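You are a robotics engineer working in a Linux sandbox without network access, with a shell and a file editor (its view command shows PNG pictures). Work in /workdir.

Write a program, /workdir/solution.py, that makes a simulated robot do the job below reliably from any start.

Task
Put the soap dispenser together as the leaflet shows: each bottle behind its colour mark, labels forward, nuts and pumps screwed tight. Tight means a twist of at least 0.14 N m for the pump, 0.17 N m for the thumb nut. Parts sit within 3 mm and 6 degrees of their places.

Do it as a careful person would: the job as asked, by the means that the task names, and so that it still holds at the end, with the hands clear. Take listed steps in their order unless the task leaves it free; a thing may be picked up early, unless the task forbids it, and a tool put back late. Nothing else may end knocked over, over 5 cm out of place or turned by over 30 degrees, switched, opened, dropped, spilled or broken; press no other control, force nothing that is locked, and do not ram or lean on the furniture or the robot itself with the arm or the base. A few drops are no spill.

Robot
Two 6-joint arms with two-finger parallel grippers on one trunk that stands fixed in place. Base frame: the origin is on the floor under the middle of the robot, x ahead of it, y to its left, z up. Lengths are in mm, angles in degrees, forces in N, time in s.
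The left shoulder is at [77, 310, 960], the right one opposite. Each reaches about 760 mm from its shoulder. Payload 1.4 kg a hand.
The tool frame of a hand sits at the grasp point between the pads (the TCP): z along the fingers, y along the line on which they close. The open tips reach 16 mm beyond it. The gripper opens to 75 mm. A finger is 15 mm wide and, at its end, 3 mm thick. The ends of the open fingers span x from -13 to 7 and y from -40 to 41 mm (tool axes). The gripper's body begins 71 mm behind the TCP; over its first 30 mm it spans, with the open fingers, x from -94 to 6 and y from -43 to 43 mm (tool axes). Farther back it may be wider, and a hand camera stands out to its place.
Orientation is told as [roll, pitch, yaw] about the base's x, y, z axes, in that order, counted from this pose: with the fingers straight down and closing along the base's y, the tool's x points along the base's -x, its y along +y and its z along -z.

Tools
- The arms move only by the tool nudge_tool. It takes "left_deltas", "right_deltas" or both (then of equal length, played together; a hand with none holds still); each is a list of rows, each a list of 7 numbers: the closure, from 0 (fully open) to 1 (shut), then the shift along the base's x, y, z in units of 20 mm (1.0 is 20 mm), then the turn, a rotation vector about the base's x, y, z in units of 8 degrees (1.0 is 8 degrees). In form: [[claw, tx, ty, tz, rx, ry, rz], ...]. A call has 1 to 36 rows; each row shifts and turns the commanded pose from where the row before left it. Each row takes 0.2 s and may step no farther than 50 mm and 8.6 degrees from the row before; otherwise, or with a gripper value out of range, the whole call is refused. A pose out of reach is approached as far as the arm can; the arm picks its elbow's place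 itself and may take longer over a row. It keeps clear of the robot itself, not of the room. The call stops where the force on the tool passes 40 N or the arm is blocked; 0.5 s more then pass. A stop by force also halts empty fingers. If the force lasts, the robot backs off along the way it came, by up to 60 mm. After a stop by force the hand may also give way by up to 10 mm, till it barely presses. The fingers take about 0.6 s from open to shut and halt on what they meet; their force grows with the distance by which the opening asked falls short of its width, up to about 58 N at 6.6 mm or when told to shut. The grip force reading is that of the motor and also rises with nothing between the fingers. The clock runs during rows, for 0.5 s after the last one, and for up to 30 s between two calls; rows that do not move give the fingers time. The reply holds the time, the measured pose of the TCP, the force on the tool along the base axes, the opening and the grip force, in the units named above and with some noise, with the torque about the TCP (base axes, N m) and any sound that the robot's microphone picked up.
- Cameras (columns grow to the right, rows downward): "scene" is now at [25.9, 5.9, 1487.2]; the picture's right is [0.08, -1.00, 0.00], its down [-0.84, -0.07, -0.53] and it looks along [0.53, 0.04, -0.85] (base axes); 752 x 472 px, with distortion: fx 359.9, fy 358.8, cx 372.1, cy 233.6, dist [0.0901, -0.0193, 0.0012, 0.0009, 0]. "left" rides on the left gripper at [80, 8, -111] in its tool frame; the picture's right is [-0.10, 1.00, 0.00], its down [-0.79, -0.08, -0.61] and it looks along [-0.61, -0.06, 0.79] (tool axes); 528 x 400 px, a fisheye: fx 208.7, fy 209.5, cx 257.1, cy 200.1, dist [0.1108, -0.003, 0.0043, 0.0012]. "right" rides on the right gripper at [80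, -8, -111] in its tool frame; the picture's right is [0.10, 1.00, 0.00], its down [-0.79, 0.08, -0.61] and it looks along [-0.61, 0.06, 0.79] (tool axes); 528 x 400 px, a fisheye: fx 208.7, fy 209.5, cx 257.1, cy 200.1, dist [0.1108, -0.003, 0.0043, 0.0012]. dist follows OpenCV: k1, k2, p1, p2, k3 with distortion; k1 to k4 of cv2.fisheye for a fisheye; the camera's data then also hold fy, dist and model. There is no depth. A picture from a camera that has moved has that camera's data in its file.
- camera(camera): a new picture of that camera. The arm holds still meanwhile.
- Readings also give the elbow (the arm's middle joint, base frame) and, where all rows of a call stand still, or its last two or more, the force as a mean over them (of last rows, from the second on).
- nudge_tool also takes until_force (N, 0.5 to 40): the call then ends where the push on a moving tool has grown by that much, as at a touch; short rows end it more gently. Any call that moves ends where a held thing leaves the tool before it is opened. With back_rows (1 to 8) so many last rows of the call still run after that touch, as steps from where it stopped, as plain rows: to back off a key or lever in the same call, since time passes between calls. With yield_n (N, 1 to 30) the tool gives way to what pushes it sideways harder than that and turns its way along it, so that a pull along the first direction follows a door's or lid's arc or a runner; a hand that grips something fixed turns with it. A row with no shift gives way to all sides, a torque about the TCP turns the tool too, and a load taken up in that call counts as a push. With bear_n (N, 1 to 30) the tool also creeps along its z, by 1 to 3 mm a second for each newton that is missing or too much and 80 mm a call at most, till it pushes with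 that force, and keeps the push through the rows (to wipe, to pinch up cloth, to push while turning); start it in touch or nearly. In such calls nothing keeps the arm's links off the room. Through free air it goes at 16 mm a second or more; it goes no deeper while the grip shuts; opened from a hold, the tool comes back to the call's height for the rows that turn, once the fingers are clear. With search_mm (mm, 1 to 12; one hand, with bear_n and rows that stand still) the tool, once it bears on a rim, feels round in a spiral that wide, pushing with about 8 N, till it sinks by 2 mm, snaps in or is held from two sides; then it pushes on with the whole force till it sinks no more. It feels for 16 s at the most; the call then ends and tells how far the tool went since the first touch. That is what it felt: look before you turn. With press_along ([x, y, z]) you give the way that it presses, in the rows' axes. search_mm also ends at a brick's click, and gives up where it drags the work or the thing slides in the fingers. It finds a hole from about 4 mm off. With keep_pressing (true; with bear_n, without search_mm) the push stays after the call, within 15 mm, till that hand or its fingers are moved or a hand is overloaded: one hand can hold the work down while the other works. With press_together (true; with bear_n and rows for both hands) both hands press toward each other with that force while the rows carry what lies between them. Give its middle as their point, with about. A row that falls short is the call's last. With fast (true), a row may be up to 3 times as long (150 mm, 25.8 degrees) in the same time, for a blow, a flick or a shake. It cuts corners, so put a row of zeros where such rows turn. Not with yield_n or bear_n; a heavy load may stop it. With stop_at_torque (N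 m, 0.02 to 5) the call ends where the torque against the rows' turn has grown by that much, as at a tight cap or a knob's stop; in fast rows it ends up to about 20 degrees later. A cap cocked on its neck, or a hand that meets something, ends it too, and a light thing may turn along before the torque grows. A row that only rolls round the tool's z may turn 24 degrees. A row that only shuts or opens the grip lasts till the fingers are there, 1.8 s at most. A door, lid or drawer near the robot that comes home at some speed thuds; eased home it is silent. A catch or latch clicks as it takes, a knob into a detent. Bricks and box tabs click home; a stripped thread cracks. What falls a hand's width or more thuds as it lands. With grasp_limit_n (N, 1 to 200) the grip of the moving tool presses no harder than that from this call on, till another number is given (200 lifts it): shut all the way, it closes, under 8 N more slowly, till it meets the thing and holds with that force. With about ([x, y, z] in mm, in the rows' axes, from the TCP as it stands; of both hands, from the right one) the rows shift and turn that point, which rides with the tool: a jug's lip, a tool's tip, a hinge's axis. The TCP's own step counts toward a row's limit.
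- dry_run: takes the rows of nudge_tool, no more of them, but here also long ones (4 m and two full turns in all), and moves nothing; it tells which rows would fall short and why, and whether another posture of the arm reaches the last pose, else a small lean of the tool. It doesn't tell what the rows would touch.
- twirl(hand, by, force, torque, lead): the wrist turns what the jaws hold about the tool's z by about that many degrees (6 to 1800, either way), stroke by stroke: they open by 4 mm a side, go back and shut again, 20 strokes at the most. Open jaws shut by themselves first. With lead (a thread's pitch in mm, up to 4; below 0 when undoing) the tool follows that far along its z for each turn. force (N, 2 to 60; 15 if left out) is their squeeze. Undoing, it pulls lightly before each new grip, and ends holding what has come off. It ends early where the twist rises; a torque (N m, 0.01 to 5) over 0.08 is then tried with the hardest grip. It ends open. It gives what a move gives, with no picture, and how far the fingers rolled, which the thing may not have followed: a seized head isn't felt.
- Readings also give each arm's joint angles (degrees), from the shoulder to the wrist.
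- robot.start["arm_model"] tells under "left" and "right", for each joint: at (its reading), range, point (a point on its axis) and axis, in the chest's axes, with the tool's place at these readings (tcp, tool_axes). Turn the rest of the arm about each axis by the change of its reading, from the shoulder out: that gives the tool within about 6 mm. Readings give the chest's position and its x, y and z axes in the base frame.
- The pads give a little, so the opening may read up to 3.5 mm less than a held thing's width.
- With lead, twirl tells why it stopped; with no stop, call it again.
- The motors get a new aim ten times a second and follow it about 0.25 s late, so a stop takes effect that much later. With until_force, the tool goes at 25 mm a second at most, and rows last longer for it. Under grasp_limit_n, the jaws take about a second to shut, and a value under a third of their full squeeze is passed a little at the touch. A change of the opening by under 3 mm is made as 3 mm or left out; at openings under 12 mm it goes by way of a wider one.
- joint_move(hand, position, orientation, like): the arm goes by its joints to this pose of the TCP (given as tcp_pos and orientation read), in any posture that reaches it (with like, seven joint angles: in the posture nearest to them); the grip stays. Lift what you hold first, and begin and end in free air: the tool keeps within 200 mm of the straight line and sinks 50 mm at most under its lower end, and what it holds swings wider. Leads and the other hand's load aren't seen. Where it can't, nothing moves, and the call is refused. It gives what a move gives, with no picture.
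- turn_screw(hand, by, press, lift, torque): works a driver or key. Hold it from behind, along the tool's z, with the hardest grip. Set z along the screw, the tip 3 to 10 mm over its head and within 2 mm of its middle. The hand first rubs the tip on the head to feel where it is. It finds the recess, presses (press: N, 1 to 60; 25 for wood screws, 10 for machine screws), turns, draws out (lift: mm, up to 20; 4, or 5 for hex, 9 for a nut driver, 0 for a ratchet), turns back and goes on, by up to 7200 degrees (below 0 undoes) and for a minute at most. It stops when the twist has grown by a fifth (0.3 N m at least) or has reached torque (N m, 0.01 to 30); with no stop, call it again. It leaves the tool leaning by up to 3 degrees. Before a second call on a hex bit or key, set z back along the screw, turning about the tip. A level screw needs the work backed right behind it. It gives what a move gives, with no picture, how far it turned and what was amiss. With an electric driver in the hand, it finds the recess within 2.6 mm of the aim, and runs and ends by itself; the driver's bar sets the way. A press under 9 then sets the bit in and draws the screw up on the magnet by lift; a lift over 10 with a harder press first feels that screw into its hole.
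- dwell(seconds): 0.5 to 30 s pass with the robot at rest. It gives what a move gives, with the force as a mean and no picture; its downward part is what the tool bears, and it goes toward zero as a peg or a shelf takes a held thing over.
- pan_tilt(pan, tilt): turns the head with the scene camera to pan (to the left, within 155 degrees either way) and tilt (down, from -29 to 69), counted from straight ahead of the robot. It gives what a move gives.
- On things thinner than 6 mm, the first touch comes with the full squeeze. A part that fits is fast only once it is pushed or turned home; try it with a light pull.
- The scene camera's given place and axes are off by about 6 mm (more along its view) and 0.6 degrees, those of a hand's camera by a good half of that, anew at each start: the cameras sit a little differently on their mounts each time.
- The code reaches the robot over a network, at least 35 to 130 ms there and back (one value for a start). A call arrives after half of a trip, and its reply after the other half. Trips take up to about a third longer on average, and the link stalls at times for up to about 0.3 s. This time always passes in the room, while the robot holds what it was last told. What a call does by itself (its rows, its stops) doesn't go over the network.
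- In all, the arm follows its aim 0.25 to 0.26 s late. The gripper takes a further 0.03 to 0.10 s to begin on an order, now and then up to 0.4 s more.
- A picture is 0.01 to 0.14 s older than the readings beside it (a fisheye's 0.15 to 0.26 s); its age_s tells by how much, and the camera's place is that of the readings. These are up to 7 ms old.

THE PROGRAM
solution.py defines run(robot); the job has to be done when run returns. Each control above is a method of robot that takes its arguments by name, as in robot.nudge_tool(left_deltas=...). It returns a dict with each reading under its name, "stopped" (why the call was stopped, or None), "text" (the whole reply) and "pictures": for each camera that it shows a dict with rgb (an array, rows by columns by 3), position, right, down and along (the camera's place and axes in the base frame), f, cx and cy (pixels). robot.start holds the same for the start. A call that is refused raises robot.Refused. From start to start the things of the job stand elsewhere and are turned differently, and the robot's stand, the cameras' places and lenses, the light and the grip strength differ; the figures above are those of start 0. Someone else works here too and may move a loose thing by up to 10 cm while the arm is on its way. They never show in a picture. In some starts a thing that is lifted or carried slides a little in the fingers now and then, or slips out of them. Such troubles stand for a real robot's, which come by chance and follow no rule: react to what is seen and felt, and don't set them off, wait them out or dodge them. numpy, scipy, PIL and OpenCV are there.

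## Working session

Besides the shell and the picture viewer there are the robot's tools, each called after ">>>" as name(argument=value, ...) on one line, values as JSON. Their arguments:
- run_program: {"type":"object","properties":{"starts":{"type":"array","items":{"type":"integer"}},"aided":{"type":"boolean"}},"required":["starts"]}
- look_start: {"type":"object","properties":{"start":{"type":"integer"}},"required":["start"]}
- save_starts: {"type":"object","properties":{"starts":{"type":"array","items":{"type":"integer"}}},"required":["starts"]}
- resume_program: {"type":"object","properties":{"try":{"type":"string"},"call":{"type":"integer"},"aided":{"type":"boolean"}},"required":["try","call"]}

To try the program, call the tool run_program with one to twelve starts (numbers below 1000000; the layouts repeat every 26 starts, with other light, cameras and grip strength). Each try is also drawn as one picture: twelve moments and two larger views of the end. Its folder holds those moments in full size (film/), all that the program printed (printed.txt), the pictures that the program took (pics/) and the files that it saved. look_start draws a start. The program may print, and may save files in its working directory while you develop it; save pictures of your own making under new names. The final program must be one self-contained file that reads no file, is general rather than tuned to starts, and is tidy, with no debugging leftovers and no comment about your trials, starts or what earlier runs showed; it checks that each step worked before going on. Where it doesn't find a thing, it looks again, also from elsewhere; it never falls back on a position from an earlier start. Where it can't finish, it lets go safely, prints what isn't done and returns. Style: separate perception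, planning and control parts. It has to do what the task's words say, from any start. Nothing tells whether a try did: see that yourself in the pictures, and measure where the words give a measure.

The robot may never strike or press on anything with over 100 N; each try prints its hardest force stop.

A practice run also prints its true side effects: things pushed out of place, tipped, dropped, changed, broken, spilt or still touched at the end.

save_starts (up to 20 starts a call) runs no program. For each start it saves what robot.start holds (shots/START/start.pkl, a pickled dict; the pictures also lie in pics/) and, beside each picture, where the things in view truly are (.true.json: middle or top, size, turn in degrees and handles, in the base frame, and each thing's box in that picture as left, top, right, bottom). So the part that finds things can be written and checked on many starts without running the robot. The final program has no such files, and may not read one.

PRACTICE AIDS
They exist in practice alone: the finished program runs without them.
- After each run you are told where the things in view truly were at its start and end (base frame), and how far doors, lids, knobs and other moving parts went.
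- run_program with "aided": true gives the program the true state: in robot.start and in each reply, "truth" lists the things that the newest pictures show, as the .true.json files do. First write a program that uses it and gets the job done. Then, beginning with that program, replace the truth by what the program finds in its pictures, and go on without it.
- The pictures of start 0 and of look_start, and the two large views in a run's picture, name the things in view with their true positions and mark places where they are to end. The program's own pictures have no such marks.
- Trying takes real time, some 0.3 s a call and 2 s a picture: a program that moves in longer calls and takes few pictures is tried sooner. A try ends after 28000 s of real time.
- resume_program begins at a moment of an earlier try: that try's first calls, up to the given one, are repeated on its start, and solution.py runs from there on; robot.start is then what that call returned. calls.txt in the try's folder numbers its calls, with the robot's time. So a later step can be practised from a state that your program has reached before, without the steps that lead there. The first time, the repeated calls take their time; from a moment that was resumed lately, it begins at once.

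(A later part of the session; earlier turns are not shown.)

```bash
cd /workdir; ls; wc -l src/*; cat mk.sh; cat src/m1_geometry.py src/m2_shapes.py
```

```text
ck.sh
dev
mk.sh
pics
runs
shots
solution.py
src
start0
tmp
  158 src/m1_geometry.py
  225 src/m2_shapes.py
  173 src/m3_vision.py
  258 src/m4_world.py
  144 src/m5_finder.py
  121 src/m6_arm.py
  113 src/m7_plan.py
   74 src/m8_job.py
 1266 total
#!/bin/bash
# mk.sh experiment.py : build an experimental solution.py
cd /workdir; cat src/m*.py tmp/devtools.py "$@" > solution.py
"""Put the soap dispenser together.

The file has four parts: geometry, perception, control and planning. Lengths are in mm, angles
in degrees, and a pose is a 4 x 4 matrix.

Perception matches outline models of the parts to the pictures. One Kalman filter holds the
parts' poses together with the errors of both arms and all three cameras, so every picture also
calibrates the robot. Control moves the soft arms with their joint friction allowed for. Planning
picks grasps and places within reach, goes through the leaflet's steps and checks each of them.
"""
import copy
from collections import namedtuple

import cv2
import numpy as np

# ==================================================================================================
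# Geometry
# ==================================================================================================

AXES = np.eye(3)
DEGREE = np.pi / 180


def rotation(vector):
    return cv2.Rodrigues(np.asarray(vector, float) * DEGREE)[0]


def turn_vector(R):
    return cv2.Rodrigues(np.ascontiguousarray(R[:3, :3]))[0].ravel() / DEGREE


def frame(R=AXES, t=(0, 0, 0)):
    T = np.eye(4)
    T[:3, :3], T[:3, 3] = R, t
    return T


def moved(x=0.0, y=0.0, z=0.0):
    return frame(t=(x, y, z))


def turned(x=0.0, y=0.0, z=0.0):
    return frame(rotation((x, y, z)))


def upright(x, y, z, yaw=0.0):
    return frame(rotation((0, 0, yaw)), (x, y, z))


def inverse(T):
    return frame(T[:3, :3].T, -T[:3, :3].T @ T[:3, 3])


def carry(T, points):
    return np.asarray(points, float) @ T[:3, :3].T + T[:3, 3]


def blend(A, B, share):
    """The pose that lies this share of the way from A to B."""
    R = rotation(share * turn_vector(B[:3, :3] @ A[:3, :3].T)) @ A[:3, :3]
    return frame(R, A[:3, 3] + share * (B[:3, 3] - A[:3, 3]))


def heading(T):
    return np.arctan2(T[1, 0], T[0, 0]) / DEGREE


def lean(T):
    """The angle between a pose's z axis and the vertical."""
    return np.arccos(min(1.0, abs(T[2, 2]))) / DEGREE


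def wrap(angle, period=360.0):
    return (angle + period / 2) % period - period / 2


def length(v):
    return np.linalg.norm(v, axis=-1)


def grid(*axes):
    return np.stack(np.meshgrid(*axes, indexing="ij"), -1).reshape(-1, len(axes)).astype(float)


# The six joints are: swing, shoulder, elbow, wrist pitch, wrist roll and spin.
SIDE = {"left": 1.0, "right": -1.0}
LOWEST = np.array([-140.0, -88, 30, -88, -88, -118])
HIGHEST = np.array([140.0, 118, 172, 88, 88, 118])
LINKS = (((0, 0, 0), 2, 0), ((20, 0, 0), 1, 0), ((0, 0, 264), 1, -90),
         ((245, 0, 60), 1, -90), ((0, 0, -74), 0, 0), ((0, 0, 0), 2, 0))
MASSES = ((1, 1.4, (0, 0, 130)), (2, 1.0, (120, 0, 50)), (3, 0.45, (0, 0, -55)), (5, 1.0, (-5, 0, -65)))
DOWN = frame(np.diag([-1.0, 1.0, -1.0]))
TOOL = moved(-44, 0, -166.3) @ DOWN


def shoulder(hand):
    return np.array([60.0, 300 * SIDE[hand], 960.0])


def bearing(hand, point):
    """The direction in which a point lies from a shoulder."""
    x, y = np.subtract(point[:2], shoulder(hand)[:2])
    return np.arctan2(y, x) / DEGREE


def link_frames(hand, joints):
    frames = [moved(*shoulder(hand))]
    for (offset, axis, zero), angle in zip(LINKS, joints):
        frames.append(frames[-1] @ frame(rotation(AXES[axis] * (angle + zero)), offset))
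    return frames[1:]


def tool_at(hand, joints):
    return link_frames(hand, joints)[-1] @ TOOL


def joints_at(hand, pose):
    """The joint angles for a tool pose. Out of reach, the elbow's angle falls below its range."""
    wrist = moved(*-shoulder(hand)) @ pose @ inverse(TOOL)
    swing = np.arctan2(wrist[1, 3], wrist[0, 3]) / DEGREE
    B = turned(z=-swing) @ wrist
    pitch, roll, spin = np.array([np.arctan2(B[0, 2], B[2, 2]), np.arcsin(np.clip(-B[1, 2], -1, 1)),
                                  np.arctan2(B[1, 0], B[1, 1])]) / DEGREE
    x, _, z = B[:3, 3] - (20, 0, 0) + rotation((0, pitch, 0)) @ (0, 0, 74)
    upper, fore = 264.0, np.hypot(245, 60)
    bend = np.arccos(np.clip((x * x + z * z - upper ** 2 - fore ** 2) / (2 * upper * fore), -1, 1))
    lift = (np.arctan2(x, z) - np.arctan2(fore * np.sin(bend), upper + fore * np.cos(bend))) / DEGREE
    elbow = (bend + np.arctan2(60, 245)) / DEGREE
    return np.array([swing, lift, elbow, pitch - lift - elbow + 180, roll, spin])


def joint_axes(frames):
    """A point on each joint's axis, and its direction."""
    return (np.array([T[:3, 3] for T in frames]),
            np.array([T[:3, link[1]] for T, link in zip(frames, LINKS)]))


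def weight_torques(frames):
    """The torque (N m) that the arm's own weight puts on each joint."""
    points, axes = joint_axes(frames)
    torques = np.zeros(6)
    for link, mass, middle in MASSES:
        lever = carry(frames[link], middle) - points
        torques[:link + 1] += (mass * 9.81e-3 * (lever[:, 0] * axes[:, 1] - lever[:, 1] * axes[:, 0]))[:link + 1]
    return torques


def joint_room(joints):
    """How far the joint nearest to an end of its range is from that end."""
    return min((joints - LOWEST).min(), (HIGHEST - joints).min())


def read_pose(reply, hand):
    roll, pitch, yaw = reply[hand + "_orientation"]
    return moved(*reply[hand + "_tcp_pos"]) @ turned(z=yaw) @ turned(y=pitch) @ turned(x=roll) @ DOWN


# ==================================================================================================
# Perception: what the parts look like
# ==================================================================================================

TABLE = 740.0                               # height of the table top
BOARD = (110.0, 160.0, 9.0)                 # half sizes and thickness of the two boards
BASE = (120.0, 62.0, 12.0)                  # the same of the holder's base; its front is its -y side
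ROW, PITCH, POST = 22.0, 56.0, 108.0        # y of the row of pockets, their spacing, x of the posts
POCKET, WALL_TOP = 25.3, 39.2               # half width and height of a pocket
POST_TOP, STUD_TOP = 103.0, 116.5
PAN_Y, RIM = -33.0, (81.2, 21.3, 16.0)      # middle, inner half sizes and top of the drip pan's rim
BOTTLE_HALF, SHOULDER, NECK, BOTTLE_TOP = 23.8, 89.8, 10.8, 114.4
PLATE = (118.9, 21.0, 4.0)
NUT, NUT_TOP = 12.2, 15.2
PAN = (79.7, 19.6, 17.0)
COLLAR, COLLAR_TOP, PUMP_TOP, TUBE = 14.8, 20.7, 44.6, 60.0   # counted from the collar's lower rim
RAILS, RACK_TOP = 21.0, 81.0                # heights over the table at which plate and pumps wait

FINGER_LINES = (((7.6, 1.35, 15.8), (8.0, 6.6, -14.5), (8.05, 23.5, -55.2), (7.3, 24.2, -61.6),
                 (-42.8, 1.3, -27.0), (-6.35, -0.7, 13.3)),
                ((7.5, 2.2, 15.3), (8.15, 7.1, -14.5), (7.5, 22.8, -50.9), (4.5, 25.0, -66.5),
                 (-43.7, 1.7, -28.0), (-3.7, -0.5, 15.1)))


class Shape:
    """A part as sample points on its edges, and as solids that hide what lies behind them.

    An edge sample has a tangent, the normals of its two faces (zero for an edge that shows from
    every side), a rounding radius, a weight, and a weight for when it shows as a mere crease.
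    The patches are points that show the part's paint. A turn by the period leaves its outline alike.
    """

    def __init__(self, spacing, paint=None, patches=None, period=360.0):
        self.spacing, self.paint, self.patches, self.period = spacing, paint, patches, period
        self.boxes, self.cylinders = [], []
        self.rows = np.zeros((0, 15))

    def _add(self, points, *columns):
        one = np.ones((len(points), 1))
        self.rows = np.vstack([self.rows, np.hstack([points] + [one * c for c in columns])])

    def _shares(self, span, least=1):
        count = max(least, round(span / self.spacing))
        return (np.arange(count)[:, None] + 0.5) / count

    def line(self, a, b, weight=1.0, faces=np.zeros((2, 3)), radius=0.0, crease=1.0, trim=1.5):
        a, b, trim = np.array(a, float), np.array(b, float), trim + radius
        tangent, span = (b - a) / length(b - a), length(b - a) - 2 * trim
        self._add(a + tangent * (trim + span * self._shares(span)), tangent, *faces, radius, weight, crease)

    def rectangle(self, x0, x1, y0, y1, z, weight=1.0, up=0, **style):
        corners = [(x0, y0, z), (x1, y0, z), (x1, y1, z), (x0, y1, z), (x0, y0, z)]
        for a, b, side in zip(corners, corners[1:], (-AXES[1], AXES[0], AXES[1], -AXES[0])):
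            self.line(a, b, weight, (side * abs(up), AXES[2] * up), **style)

    def circle(self, x, y, size, z, weight=1.0, up=0, radius=0.0, crease=1.0):
        angles = 2 * np.pi * self._shares(4 * np.pi * size, 10)
        out = np.hstack([np.cos(angles), np.sin(angles), 0 * angles])
        self._add(size * out + (x, y, z), np.cross(AXES[2], out), out * abs(up), AXES[2] * up,
                  radius, weight, crease)

    def box(self, x0, x1, y0, y1, z0, z1):
        self.boxes.append(np.array([(x0, y0, z0), (x1, y1, z1)]))

    def block(self, x0, x1, y0, y1, z0, z1, foot=1.0, **style):
        self.box(x0, x1, y0, y1, z0, z1)
        self.rectangle(x0, x1, y0, y1, z1, 1.0, 1, **style)
        self.rectangle(x0, x1, y0, y1, z0, foot, -1, **style)
        if z1 - z0 > 20:
            for x, side_x in ((x0, -AXES[0]), (x1, AXES[0])):
                for y, side_y in ((y0, -AXES[1]), (y1, AXES[1])):
                    self.line((x, y, z0), (x, y, z1), 1.0, (side_x, side_y), **style)

    def cylinder(self, x, y, size, z0, z1, weight=1.0):
        self.cylinders.append((x, y, size, z0, z1))
        points = (x, y, z0 + 1) + AXES[2] * (z1 - z0 - 2) * self._shares(2 * (z1 - z0 - 2))
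        for sense in (-1, 1):
            self._add(points, sense * AXES[2], np.zeros(6), -size, weight, 1.0)

    def edges(self, eye):
        """The points, tangents and weights of the edges that show from this place."""
        points, tangents, A, B = (self.rows[:, i:i + 3] for i in (0, 3, 6, 9))
        radius, weight, crease = self.rows[:, 12:].T
        cores = points - radius[:, None] * (A + B)
        sight = eye - cores
        out = np.cross(tangents, sight)
        distance = length(out) + 1e-9
        out *= (np.where((out * (A + B)).sum(1) < 0, -1, 1) / distance)[:, None]
        inward = np.cross(out, tangents)
        inward *= np.sign((inward * sight).sum(1))[:, None]
        near = np.minimum(abs(radius) / distance, 0.9)[:, None]
        out = out * np.sqrt(1 - near ** 2) + near * inward
        a, b = (A * sight).sum(1) > 0, (B * sight).sum(1) > 0
        seen = cores + abs(radius)[:, None] * np.where((a & b)[:, None], (A + B) * 0.707, out)
        weight = weight * np.where(A.any(1), np.where(a & b, crease, a | b), distance > 1.3 * abs(radius))
        keep = (weight > 0) & ~self.hides(eye, np.where((radius < 0)[:, None], seen, points))
        return seen[keep], tangents[keep], weight[keep]

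    def hides(self, eye, points, grow=-0.15):
        """Which of the sight lines from the eye to these points pass through the part."""
        rays = points - eye
        rays = np.where(abs(rays) < 1e-9, 1e-9, rays)
        hidden = np.zeros(len(points), bool)
        for low, high in self.boxes:
            a, b = (low - grow - eye) / rays, (high + grow - eye) / rays
            enter, leave = np.minimum(a, b).max(1), np.maximum(a, b).min(1)
            hidden |= (enter < leave) & (leave > 0) & (enter < 1)
        flat = (rays[:, :2] ** 2).sum(1)
        for x, y, size, z0, z1 in self.cylinders:
            off = eye[:2] - (x, y)
            along = rays[:, :2] @ off
            root = np.sqrt(np.maximum(along ** 2 - flat * (off @ off - (size + grow) ** 2), 0))
            a, b = (z0 - grow - eye[2]) / rays[:, 2], (z1 + grow - eye[2]) / rays[:, 2]
            enter = np.maximum((-along - root) / flat, np.minimum(a, b))
            leave = np.minimum((root - along) / flat, np.maximum(a, b))
            hidden |= (enter < leave) & (leave > 0) & (enter < 1)
        return hidden

    def gap(self, points):
        """How far these points lie outside the part (negative: inside)."""
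        gaps = [np.full(len(points), np.inf)]
        beyond = [np.maximum(low - points, points - high) for low, high in self.boxes]
        beyond += [np.c_[length(points[:, :2] - (x, y)) - size, np.maximum(z0 - points[:, 2], points[:, 2] - z1)]
                   for x, y, size, z0, z1 in self.cylinders]
        gaps += [length(np.maximum(d, 0)) + np.minimum(d.max(1), 0) for d in beyond]
        return np.min(gaps, 0)


def holder_shape():
    shape = Shape(4, "grey", grid(np.linspace(-100, 100, 4), [-48, -20, 54], [BASE[2]]))
    floor, x, y = 10.7, 84.65, 28.7
    shape.block(-118.55, 118.55, -60.4, 60.4, 0, floor, foot=0.5, crease=0.7)
    shape.rectangle(-x, x, ROW - y, ROW + y, WALL_TOP, 0.5)
    shape.rectangle(-RIM[0], RIM[0], PAN_Y - RIM[1], PAN_Y + RIM[1], RIM[2] - 1, 0.3)
    for middle in (-PITCH, 0, PITCH):
        shape.rectangle(middle - POCKET, middle + POCKET, ROW - POCKET, ROW + POCKET, WALL_TOP)
    for side in (-1, 1):
        shape.box(-x, x, *sorted((ROW + side * POCKET, ROW + side * y)), floor, WALL_TOP)
        shape.box(-x, x, *sorted(PAN_Y + side * (RIM[1] + np.array([0, 3]))), floor, RIM[2] - 1)
        shape.box(*sorted((side * RIM[0], side * x)), PAN_Y - RIM[1], PAN_Y + RIM[1], floor, RIM[2] - 1)
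        for wall in ((POCKET, PITCH - POCKET), (PITCH + POCKET, x)):
            shape.box(*sorted(side * np.array(wall)), ROW - y, ROW + y, floor, WALL_TOP)
        for corner in (ROW - y, ROW + y):
            shape.line((side * x, corner, floor), (side * x, corner, WALL_TOP), 0.5)
        for size, z0, z1 in ((5.9, floor, POST_TOP), (2.65, POST_TOP, STUD_TOP)):
            shape.cylinder(side * POST, ROW, size, z0, z1, 0.5)
            shape.circle(side * POST, ROW, size, z1)
        shape.circle(side * POST, ROW, 5.9, floor)
    return shape


def bottle_shape(paint):
    shape, half = Shape(3, paint, grid([-15, 15], [-15, 15], [SHOULDER - 8, SHOULDER]), 90), BOTTLE_HALF
    shape.block(-half, half, -half, half, 0.55, SHOULDER, radius=4.2, crease=0.25)
    shape.cylinder(0, 0, NECK, SHOULDER, BOTTLE_TOP)
    shape.circle(0, 0, NECK, BOTTLE_TOP, 0.7, 1, crease=0.6)
    shape.circle(0, 0, 7.8, BOTTLE_TOP)
    shape.circle(0, 0, NECK, SHOULDER, 0.4)
    return shape


def plate_shape():
    shape, (x, y, z) = Shape(3, "grey", grid([-88, -28, 28, 88], [-10, 10], [PLATE[2]]), 180), PLATE
    shape.box(-x, x, -y, y, 0, z)
    shape.rectangle(-x, x, -y, y, z)
    for middle, size in ((-POST, 3.5), (-PITCH, 12.3), (0, 12.3), (PITCH, 12.3), (POST, 3.5)):
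        shape.circle(middle, 0, size, z)
    return shape


def nut_shape():
    shape = Shape(2.5, "brass", grid([-5, 5], [-5, 5], [NUT_TOP - 2]), 1)
    shape.cylinder(0, 0, NUT, 3.9, NUT_TOP)
    shape.circle(0, 0, NUT, NUT_TOP)
    shape.circle(0, 0, NUT, 3.9, 0.5)
    shape.circle(0, 0, 3.0, NUT_TOP)
    return shape


def pan_shape():
    shape, (x, y, z) = Shape(3, "black", grid(np.linspace(-68, 68, 5), [-9, 9], [PAN[2] - 4]), 180), PAN
    shape.block(-x, x, -y, y, 2.2, z, crease=0.2, trim=5)
    return shape


def pump_shape():
    """The nozzle points along -y."""
    shape = Shape(2.5, "black", np.vstack([grid([-6, 6], [-6, 6], [12]), [(0, 0, 38)]]))
    shape.cylinder(0, 0, 2.4, -TUBE, 0, 0.5)
    shape.cylinder(0, 0, COLLAR, 0, COLLAR_TOP)
    shape.circle(0, 0, COLLAR, 0, 1.0, -1)
    shape.circle(0, 0, COLLAR, COLLAR_TOP, 1.0, 1, radius=1.0, crease=0.3)
    shape.cylinder(0, 0, 5.0, COLLAR_TOP, 34.7)
    shape.cylinder(0, 0, 9.8, 34.7, PUMP_TOP)
    shape.circle(0, 0, 9.8, 34.7, 1.0, -1, radius=1.0, crease=0.3)
    shape.circle(0, 0, 9.8, PUMP_TOP, 1.0, 1, radius=1.0, crease=0.5)
    shape.block(-3.05, 3.05, -25.5, -8.8, 37, 44, radius=0.8, crease=0.3)
    return shape


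def board_shape(rack=False):
    patches = grid([-85, 0, 85], [-135, -45, 45, 135], [BOARD[2]])
    shape, (x, y, z) = Shape(8, "grey", patches, 360 if rack else 180), BOARD
    shape.block(-x, x, -y, y, 0, z, foot=0.5, radius=2.5, crease=0.5)
    if rack:
        shape.block(-99.8, 99.8, 94.5, 134.5, 75.8, RACK_TOP, foot=0.5)
        shape.box(-99.8, -95, 94.5, 134.5, z, 75.8)
        shape.box(95, 99.8, 94.5, 134.5, z, 75.8)
    return shape


def finger_corners(hand, opening):
    """Both fingers' outlines as the hand's camera sees them, in the tool frame."""
    return [(np.array(corners) + (0, opening / 2, 0)) * (1, side * SIDE[hand], 1)
            for corners, side in zip(FINGER_LINES, (-1, 1))]


def finger_shape(hand, opening):
    shape = Shape(2.5)
    for corners in finger_corners(hand, opening):
        for i in (0, 1, 2, 4) if opening > 25 else (0, 1, 2):
            shape.line(corners[i], corners[i + 1], trim=1.0)
    return shape
```

```bash
cd /workdir; cat src/m3_vision.py src/m4_world.py
```

```text
# ==================================================================================================
# Perception: pictures
# ==================================================================================================

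GAMMA = 2.2
CLEAR_EDGE = 0.035        # the contrast at which an edge counts by half
PAINTS = {                # ranges of log brightness against the picture's median, log red / green, log blue / green
    "orange": ((-9, 0.6, -9), (9, 9, -1.0)), "green": ((-9, -9, -9), (9, -0.4, -0.5)),
    "white": ((-0.6, -0.2, -0.55), (9, 0.35, 0.1)), "grey": ((-1.2, -0.3, -0.32), (9, 0.28, 0.2)),
    "brass": ((-1.5, -0.15, -9), (9, 0.95, -0.85)), "black": ((-99, -9, -9), (-0.9, 9, 9))}
Outline = namedtuple("Outline", "points pixels normals weights share")


def picture_pose(picture):
    u, _, v = np.linalg.svd(np.array([picture["right"], picture["down"], picture["along"]], float).T)
    return frame(u @ v, picture["position"])


class View:
    """One picture with its lens, its edges and the pose that its camera is believed to have."""

    def __init__(self, picture, camera):
        self.camera, self.pose = camera, picture_pose(picture)
        self.focal = np.array([picture["f"], picture["fy"]])
        self.centre = np.array([picture["cx"], picture["cy"]])
        self.lens, self.fisheye = [float(k) for k in picture["dist"]], picture["model"] == "fisheye"
        self.light = cv2.GaussianBlur((picture["rgb"].astype(np.float32) / 255) ** GAMMA, (0, 0), 0.6)
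        self.valid = np.zeros(self.light.shape[:2], np.uint8)
        self.valid[3:-3, 3:-3] = 1
        if self.fisheye:
            rows, columns = np.indices(self.valid.shape)
            self.valid[np.hypot(columns - self.centre[0], rows - self.centre[1]) > 1.25 * self.focal[0]] = 0
        self.free = self.valid.copy()
        red, green, blue = cv2.split(self.light)
        grey = (red + green + blue) / 3
        self.middle = np.median(grey[self.valid > 0])
        self.gain = 1 / GAMMA / self.middle / (cv2.GaussianBlur(grey, (0, 0), 1) / self.middle + 0.08) ** 0.77
        channels = np.dstack([grey, 1.2 * (red - blue), 1.6 * green - 0.8 * (red + blue)])
        self.slopes = [cv2.Sobel(channels, cv2.CV_32F, *way, ksize=3) / 8 for way in ((1, 0), (0, 1))]
        red, green, blue = cv2.split(self.light + 0.01 * self.middle)
        self.tones = np.log(np.dstack([grey / self.middle + 0.01, red / green, blue / green]))
        self._edge_maps = {}

    def cover(self, fingers):
        """Blind the view where the gripper is; the fingers' corners are given in the base frame."""
        hand = np.zeros_like(self.free)
        for corners in fingers:
            corners = np.insert(corners, 4, 1.6 * corners[4] - 0.6 * corners[5], 0)
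            shares = np.linspace(0, 1, 4)[None, :, None]
            rim = corners[:, None] * (1 - shares) + np.roll(corners, -1, 0)[:, None] * shares
            cv2.fillPoly(hand, [np.rint(self.project(rim.reshape(-1, 3))).astype(np.int32)], 1)
        hand[int(min(self.project(corners[3])[1] for corners in fingers)) - 2:] = 1
        self.free = self.valid & (1 - cv2.dilate(hand, np.ones((7, 7), np.uint8)))

    def through_lens(self, points):
        """Pixels of points in the camera's own frame."""
        x, y, z = points[..., 0], points[..., 1], points[..., 2]
        k = self.lens
        if self.fisheye:
            off = np.sqrt(x * x + y * y) + 1e-9
            angle = np.arctan2(off, z)
            s = angle * angle
            scale = angle * (1 + s * (k[0] + s * (k[1] + s * (k[2] + s * k[3])))) / off
            x, y = x * scale, y * scale
        else:
            x, y = x / np.maximum(z, 1e-3), y / np.maximum(z, 1e-3)
            s = np.minimum(x * x + y * y, 4)
            scale = 1 + s * (k[0] + s * (k[1] + s * k[4]))
            x, y = (x * scale + 2 * k[2] * x * y + k[3] * (s + 2 * x * x),
                    y * scale + 2 * k[3] * x * y + k[2] * (s + 2 * y * y))
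        return np.stack([x, y], -1) * self.focal + self.centre

    def project(self, points):
        return self.through_lens((points - self.pose[:3, 3]) @ self.pose[:3, :3])

    def pixel_size(self, point):
        return length(point - self.pose[:3, 3]) / self.focal[0]

    def index(self, pixels):
        rows, columns = self.valid.shape
        return (np.clip(pixels[..., 1] + 0.5, 0, rows - 1).astype(int),
                np.clip(pixels[..., 0] + 0.5, 0, columns - 1).astype(int))

    @staticmethod
    def sample(image, pixels, order=cv2.INTER_LINEAR):
        return cv2.remap(image, pixels.astype(np.float32), None, order)

    def paint_share(self, paint, points):
        """The share of these points (the last but one index) that show a paint; unseen ones count by half."""
        at, (low, high) = self.index(self.project(points)), PAINTS[paint]
        return np.where(self.free[at], ((self.tones[at] > low) & (self.tones[at] < high)).all(-1), 0.5).mean(-1)

    def unhidden(self, points, others):
        shown = np.ones(len(points), bool)
        for shape, pose in others:
            into = inverse(pose)
            shown &= ~shape.hides(carry(into, self.pose[:3, 3]), carry(into, points))
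        return shown

    def outline(self, shape, pose, others=(), region=None):
        """A part's visible edge samples (points in its own frame), with the share of it in sight."""
        local, tangents, weights = shape.edges(carry(inverse(pose), self.pose[:3, 3]))
        points = carry(pose, local)
        pixels = self.project(points)
        along = (self.project(points + 0.1 * tangents @ pose[:3, :3].T) - pixels) / 0.1
        stretch = length(along) + 1e-12
        keep = stretch * self.pixel_size(points) > 0.25
        weights = weights * np.minimum(1, stretch * shape.spacing / 2.5)
        whole = weights[keep].sum() + 1e-9
        keep &= (self.free if region is None else region)[self.index(pixels)] > 0
        keep &= (points - self.pose[:3, 3]) @ self.pose[:3, 2] > 0
        keep[keep] = self.unhidden(points[keep], others)
        normals = along[:, ::-1] * (-1, 1) / stretch[:, None]
        return Outline(local[keep], pixels[keep], normals[keep], weights[keep], weights[keep].sum() / whole)

    def edges_near(self, outline, reach, region):
        """For each sample, the offsets and strengths of the four best edges across it."""
        steps = np.arange(-reach - 1, reach + 1.01, 0.5)
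        normals = outline.normals[:, None]
        tangents = normals[..., ::-1] * (1, -1)
        pixels = outline.pixels[:, None] + steps[:, None] * normals
        gx, gy = (sum(self.sample(slope, pixels + aside * tangents, cv2.INTER_CUBIC) for aside in (-1, 0, 1)) / 3
                  for slope in self.slopes)
        across = length(gx * normals[..., :1] + gy * normals[..., 1:])
        along = length(gx * tangents[..., :1] + gy * tangents[..., 1:])[:, 1:-1]
        before, here, after, pixels = across[:, :-2], across[:, 1:-1], across[:, 2:], pixels[:, 1:-1]
        peak = (here > before) & (here >= after) & (region[self.index(pixels)] > 0)
        offsets = steps[1:-1] + peak * 0.25 * (before - after) / np.minimum(before - 2 * here + after, -1e-9)
        contrast = np.maximum(here - 1.2 * along, 0) * self.sample(self.gain, pixels)
        strengths = peak * contrast ** 2 / (contrast ** 2 + CLEAR_EDGE ** 2)
        best = np.argsort(-strengths, 1)[:, :4]
        return np.take_along_axis(offsets, best, 1), np.take_along_axis(strengths, best, 1)

    def edge_maps(self, spread):
        """For twelve directions, how much an edge within so many pixels stands out from the clutter."""
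        if spread not in self._edge_maps:
            maps, (gx, gy) = [], self.slopes
            disc = cv2.getStructuringElement(cv2.MORPH_ELLIPSE, (2 * spread + 1,) * 2)
            for angle in np.arange(12) * np.pi / 12:
                c, s = np.float32(np.cos(angle)), np.float32(np.sin(angle))
                contrast = np.maximum(length(gx * c + gy * s) - 2 * length(gy * c - gx * s), 0) * self.gain
                strength = contrast ** 2 / (contrast ** 2 + CLEAR_EDGE ** 2) * self.free
                strength = cv2.GaussianBlur(cv2.dilate(strength, disc), (0, 0), 0.5 + 0.4 * spread)
                maps.append((strength - 0.6 * cv2.blur(strength, (6 * spread + 9,) * 2)) * self.free)
            self._edge_maps[spread] = np.array(maps)
        return self._edge_maps[spread]

    def edge_score(self, pixels, normals, weights, spread):
        """How well each of many placings (the first index of pixels) of an outline meets edges."""
        directions = np.rint(np.arctan2(normals[:, 1], normals[:, 0]) / np.pi * 12).astype(int) % 12
        return self.edge_maps(spread)[(directions, *self.index(pixels))] @ weights / weights.sum()

    def pixel_slopes(self, points, normals):
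        """Pixels moved along each normal for a millimetre along each base axis."""
        ahead, behind = (self.project(points[:, None] + step * AXES) for step in (0.05, -0.05))
        return ((ahead - behind) * normals[:, None]).sum(2) / 0.1

    def aimed(self, points, normals, weights, span):
        """The camera pose, within so many degrees of the believed one, that best puts points on edges."""
        local = carry(inverse(self.pose), points)
        ahead = local.mean(0) / length(local.mean(0))
        right = np.cross(AXES[1], ahead) / length(np.cross(AXES[1], ahead))
        steps = np.arange(-np.ceil(span / 0.7), span / 0.7 + 1) * 0.7
        swings = np.array([rotation(a * right + b * np.cross(ahead, right)) for a in steps for b in steps])
        trials = []
        for closer in (-12, 0, 12) if span > 4 else (0,):
            for roll in (-5, -2.5, 0, 2.5, 5) if span > 4 else (0,):
                turns = swings @ rotation(roll * ahead)
                scores = self.edge_score(self.through_lens((local - closer * ahead) @ turns), normals, weights, 2)
                trials.append((scores.max(), frame(turns[scores.argmax()], closer * ahead)))
        return self.pose @ max(trials, key=lambda trial: trial[0])[1]


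# ==================================================================================================
# Perception: where everything is
# ==================================================================================================

# Means and spreads of an arm's errors. Five rows go by joint: offset, sag per N m, backlash, scale
# error per 50 degrees, and a rest that changes with posture. The last is the pose of its mounting.
ARM_MEANS = np.array([[0, 0, 0, 0, 0, 0], [0, 0.1, -0.05, 0.3, 0.5, -1.0],
                      [-0.16, -0.07, -0.04, -0.07, -0.15, -0.21], [0, -0.3, 0, 0, 0, -0.07],
                      [0, 0, 0, 0, 0, 0], [0, -1.5, -1.5, 0, -1.0, 0]])
ARM_SPREADS = np.array([[1.0, 1.2, 1.5, 2.0, 2.0, 2.0], [0, 0.15, 0.25, 0.6, 1.2, 0.6],
                        [0.04, 0.04, 0.04, 0.04, 0.04, 0.05], [0.15, 0.5, 0.3, 0.5, 0.6, 0.1],
                        [0.07, 0.07, 0.09, 0.12, 0.14, 0.14], [9, 3, 3, 0.25, 0.3, 0.3]])
MID_POSTURE = np.array([0, 15, 100, 55, 0, 0])
HAND_CAMERA_SPREAD = (3.5, 2.5, 3.5, 0.35, 0.35, 0.35)
SCENE_CAMERA_SPREAD = (6, 6, 10, 0.6, 0.6, 0.6)
DOUBTFUL = 0.3            # an outline that meets edges less than this is left out of a fit

Node = namedtuple("Node", "parent home slots")
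Match = namedtuple("Match", "quality share")


def spread_on_plane(shift, yaw):
    return np.array([shift, shift, 0, 0, 0, yaw], float)


def turn_columns(points, axes):
    """The twists (about the base origin) of one degree round each of these axes."""
    return np.vstack([np.cross(points, axes).T * DEGREE, axes.T])


def offset_frame(home, offset):
    return frame(rotation(offset[3:]) @ home[:3, :3], home[:3, 3] + offset[:3])


class World:
    """A tree of frames whose errors share one Kalman filter.

    The roots are the base (None) and the two tools ("left", "right"). A part hangs on the base,
    on the holder once it is fitted, or on a tool while it is held.
    """

    def __init__(self, start):
        self.state, self.covariance = np.zeros(0), np.zeros((0, 0))
        self.nodes, self.shapes = {}, {}
        self.arm_slots, self.joints, self.play, self.openings = {}, {}, {}, {}
        for hand in SIDE:
            self.arm_slots[hand] = self._allot(36)
            self._reset(self.arm_slots[hand], ARM_MEANS.ravel(), ARM_SPREADS.ravel())
            tool = read_pose(start, hand)
            self.joints[hand], self.play[hand] = joints_at(hand, tool), np.zeros(6)
            self.openings[hand] = start[hand + "_gripper_width"]
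            mount = inverse(tool) @ picture_pose(start["pictures"][hand])
            self.put(hand + " camera", mount, HAND_CAMERA_SPREAD, hand)
            self.put(hand + " fingers", frame(), np.zeros(6), hand)

    def copy(self):
        other = copy.copy(self)
        other.__dict__ = {name: value.copy() for name, value in self.__dict__.items()}
        return other

    def _allot(self, count):
        self.state, self.covariance = np.pad(self.state, (0, count)), np.pad(self.covariance, (0, count))
        return np.arange(len(self.state) - count, len(self.state))

    def _reset(self, slots, values, spreads):
        self.state[slots] = values
        self.covariance[slots] = self.covariance[:, slots] = 0
        self.covariance[slots, slots] = np.square(spreads)

    # ---- frames

    def put(self, name, pose, spread, parent=None, shape=None):
        """Believe anew that a thing has this pose in its parent's frame."""
        slots = self.nodes[name].slots if name in self.nodes else self._allot(6)
        self.nodes[name] = Node(parent, pose, slots)
        self._reset(slots, 0, spread)
        if shape is not None:
            self.shapes[name] = shape

    def loosen(self, name, spread):
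        slots = self.nodes[name].slots
        self.covariance[slots, slots] += np.square(spread)

    def forget(self, name):
        self.shapes.pop(name, None)

    def parent(self, name):
        return self.nodes[name].parent

    def pose(self, name, within=None):
        if within is not None:
            return inverse(self.pose(within)) @ self.pose(name)
        if name is None:
            return frame()
        if name in SIDE:
            return self.true_links(name, self.joints[name], self.play[name])[-1] @ TOOL
        node = self.nodes[name]
        return self.pose(node.parent) @ offset_frame(node.home, self.state[node.slots])

    def jacobian(self, name):
        """The twist of a frame, about the base origin, for a unit of each state."""
        if name is None:
            return np.zeros((6, len(self.state)))
        if name in SIDE:
            J, slots = self.jacobian(None), self.arm_slots[name]
            joints, play = self.joints[name], self.play[name]
            columns = turn_columns(*joint_axes(self.true_links(name, joints, play)))
            J[:, slots[:30]] = np.hstack([columns * row for row in self._factors(name, joints, play)])
            J[:, slots[30:]] = np.hstack([np.eye(6, 3), turn_columns(shoulder(name), AXES)])
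            return J
        node = self.nodes[name]
        J, axes = self.jacobian(node.parent), self.pose(node.parent)[:3, :3]
        J[:3, node.slots[:3]] = axes
        J[:, node.slots[3:]] = turn_columns(self.pose(name)[:3, 3], axes.T)
        return J

    def relative_jacobian(self, name, other, point):
        J = self.jacobian(name) - self.jacobian(other)
        J[:3] += np.cross(J[3:].T, point).T * DEGREE
        return J

    def doubt(self, name, other):
        """Standard deviations of one frame's pose against another's, along and about the base axes."""
        J = self.relative_jacobian(name, other, self.pose(name)[:3, 3])
        return np.sqrt(np.maximum(np.diag(J @ self.covariance @ J.T), 0))

    # ---- arms

    @staticmethod
    def _factors(hand, joints, play):
        return np.array([np.ones(6), weight_torques(link_frames(hand, joints)), play,
                         (joints - MID_POSTURE) / 50, np.ones(6)])

    def _joint_errors(self, hand, joints, play):
        return (self.state[self.arm_slots[hand][:30]].reshape(5, 6) * self._factors(hand, joints, play)).sum(0)

    def _mounting(self, hand):
        home = moved(*shoulder(hand))
        return offset_frame(home, self.state[self.arm_slots[hand][30:]]) @ inverse(home)

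    def true_links(self, hand, joints, play):
        mounting = self._mounting(hand)
        return [mounting @ T for T in link_frames(hand, joints + self._joint_errors(hand, joints, play))]

    def motor_joints(self, hand, pose, play=np.zeros(6)):
        """The joint readings at which the tool truly has this pose."""
        joints = true = joints_at(hand, inverse(self._mounting(hand)) @ pose)
        for _ in range(3):
            joints = true - self._joint_errors(hand, joints, play)
        return joints

    def arm_moved(self, hand, joints, play, opening):
        travel = length(joints - self.joints[hand]) + 2 * length(play - self.play[hand])
        kept, slots = np.exp(-travel / 40), self.arm_slots[hand][24:30]
        self.state[slots] *= kept
        self.covariance[slots] *= kept
        self.covariance[:, slots] *= kept
        self.covariance[slots, slots] += (1 - kept ** 2) * ARM_SPREADS[4] ** 2
        self.joints[hand], self.play[hand], self.openings[hand] = joints, play, opening

    # ---- pictures

    def view(self, picture, camera):
        view = View(picture, camera + " camera")
        if camera not in SIDE and (view.camera not in self.nodes
                                   or abs(self.nodes[view.camera].home - view.pose)[:3, :3].max() > 0.01):
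            self.put(view.camera, view.pose, SCENE_CAMERA_SPREAD)
        view.pose = self.pose(view.camera)
        if camera in SIDE:
            self._fit(view, {camera + " fingers": finger_shape(camera, self.openings[camera])}, region=view.valid)
            view.cover([carry(self.pose(camera), corners) for corners in finger_corners(camera, self.openings[camera])])
        return view

    def solids(self, *without):
        return [(shape, self.pose(name)) for name, shape in self.shapes.items() if name not in without]

    def observe(self, view, names=None):
        """Learn from a picture. Returns how well each thing in it matched, and how much of it showed."""
        view.pose = self.pose(view.camera)
        shapes = {name: self.shapes[name] for name in names or self.shapes
                  if view.outline(self.shapes[name], self.pose(name)).weights.sum() > 4}
        return self._fit(view, shapes, guess=self._first_guess(view, shapes))

    def adjust(self, view, name):
        """Fit one thing, which is nearly where it is believed to be."""
        return self._fit(view, {name: self.shapes[name]}).get(name, Match(0.0, 0.0))

    def _first_guess(self, view, shapes):
        """Where the camera's aim is too uncertain for a local fit, search for it."""
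        names = [name for name in shapes if self.parent(name) not in SIDE]
        if not names:
            return None
        span = min(self.doubt(name, view.camera)[:3].max() / view.pixel_size(self.pose(name)[:3, 3])
                   for name in names) / view.focal[0] / DEGREE * 3
        outlines = [view.outline(shapes[name], self.pose(name), self.solids(name)) for name in names]
        points = np.vstack([carry(self.pose(name), o.points) for name, o in zip(names, outlines)])
        if span < 1.2 or len(points) < 40:
            return None
        some = slice(None, None, 1 + len(points) // 400)
        aimed = view.aimed(points[some], np.vstack([o.normals for o in outlines])[some],
                           np.concatenate([o.weights for o in outlines])[some], min(span, 9))
        change, middle = view.pose @ inverse(aimed), points.mean(0)
        J = np.mean([self.relative_jacobian(name, view.camera, middle) for name in names], 0)
        spread = J @ self.covariance @ J.T + np.diag([1, 1, 1, 1.5, 1.5, 1.5]) ** 2
        twist = np.r_[carry(change, middle) - middle, turn_vector(change)]
        return self.state + self.covariance @ J.T @ np.linalg.solve(spread, twist)

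    def _fit(self, view, shapes, guess=None, region=None):
        """An iterated Kalman update on the outlines' distances from edges, from coarse to fine."""
        region = view.free if region is None else region
        prior, covariance, matches = self.state, self.covariance, {}
        self.state = prior if guess is None else guess
        for blur in (4, 2.5, 1.5, 1, 0.7):
            view.pose = self.pose(view.camera)
            outlines = {name: view.outline(shape, self.pose(name), self.solids(name) if name in self.shapes else (),
                                           region) for name, shape in shapes.items()}
            outlines = {name: o for name, o in outlines.items() if len(o.points) > 5}
            edges = {name: view.edges_near(o, int(np.ceil(2.5 * blur)), region) for name, o in outlines.items()}
            for _ in range(3 if outlines else 0):
                view.pose = self.pose(view.camera)
                size = 6 * len(outlines)
                J, information, pull = np.zeros((size, len(prior))), np.zeros((size, size)), np.zeros(size)
                for i, (name, outline) in enumerate(outlines.items()):
                    at, pose = slice(6 * i, 6 * i + 6), self.pose(name)
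                    J[at] = self.relative_jacobian(name, view.camera, pose[:3, 3])
                    information[at, at], pull[at], quality = edge_evidence(view, pose, outline, *edges[name], blur)
                    matches[name] = Match(quality, outline.share)
                gain = self.covariance @ J.T @ np.linalg.inv(np.eye(size) + information @ J @ self.covariance @ J.T)
                self.state = prior + gain @ (pull + information @ J @ (self.state - prior))
                covariance = self.covariance - gain @ information @ J @ self.covariance
        self.covariance = (covariance + covariance.T) / 2
        view.pose = self.pose(view.camera)
        return matches


def edge_evidence(view, pose, outline, offsets, strengths, blur):
    """What the edges near an outline say of a part's twist: information, pull, and the match's quality."""
    points = carry(pose, outline.points)
    offsets = offsets - ((view.project(points) - outline.pixels) * outline.normals).sum(1)[:, None]
    votes = strengths * np.exp(-0.5 * (offsets / blur) ** 2)
    total = votes.sum(1)
    weights = outline.weights * total / (total + 0.15)
    quality = weights.sum() / outline.weights.sum()
    weights = weights / (1 + blur ** 2) * (quality > DOUBTFUL)
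    slopes = view.pixel_slopes(points, outline.normals)
    rows = np.hstack([slopes, np.cross(points - pose[:3, 3], slopes) * DEGREE])
    information = rows.T @ (rows * weights[:, None])
    pull = 1.3 * rows.T @ (weights * (votes * offsets).sum(1) / (total + 1e-9))
    # The model's own errors do not average out over the samples: they set a floor, most of all in depth.
    middle = points.mean(0)
    sight, size = middle - view.pose[:3, 3], length(points - middle).mean() + 2
    floor = 0.2 * view.pixel_size(middle)
    noise = np.diag([floor] * 3 + [floor / size / DEGREE] * 3) ** 2
    noise[:3, :3] += np.outer(sight, sight) * (0.8 * floor / size) ** 2
    damping = np.linalg.inv(np.eye(6) + information @ noise)
    return damping @ information, damping @ pull, quality
```

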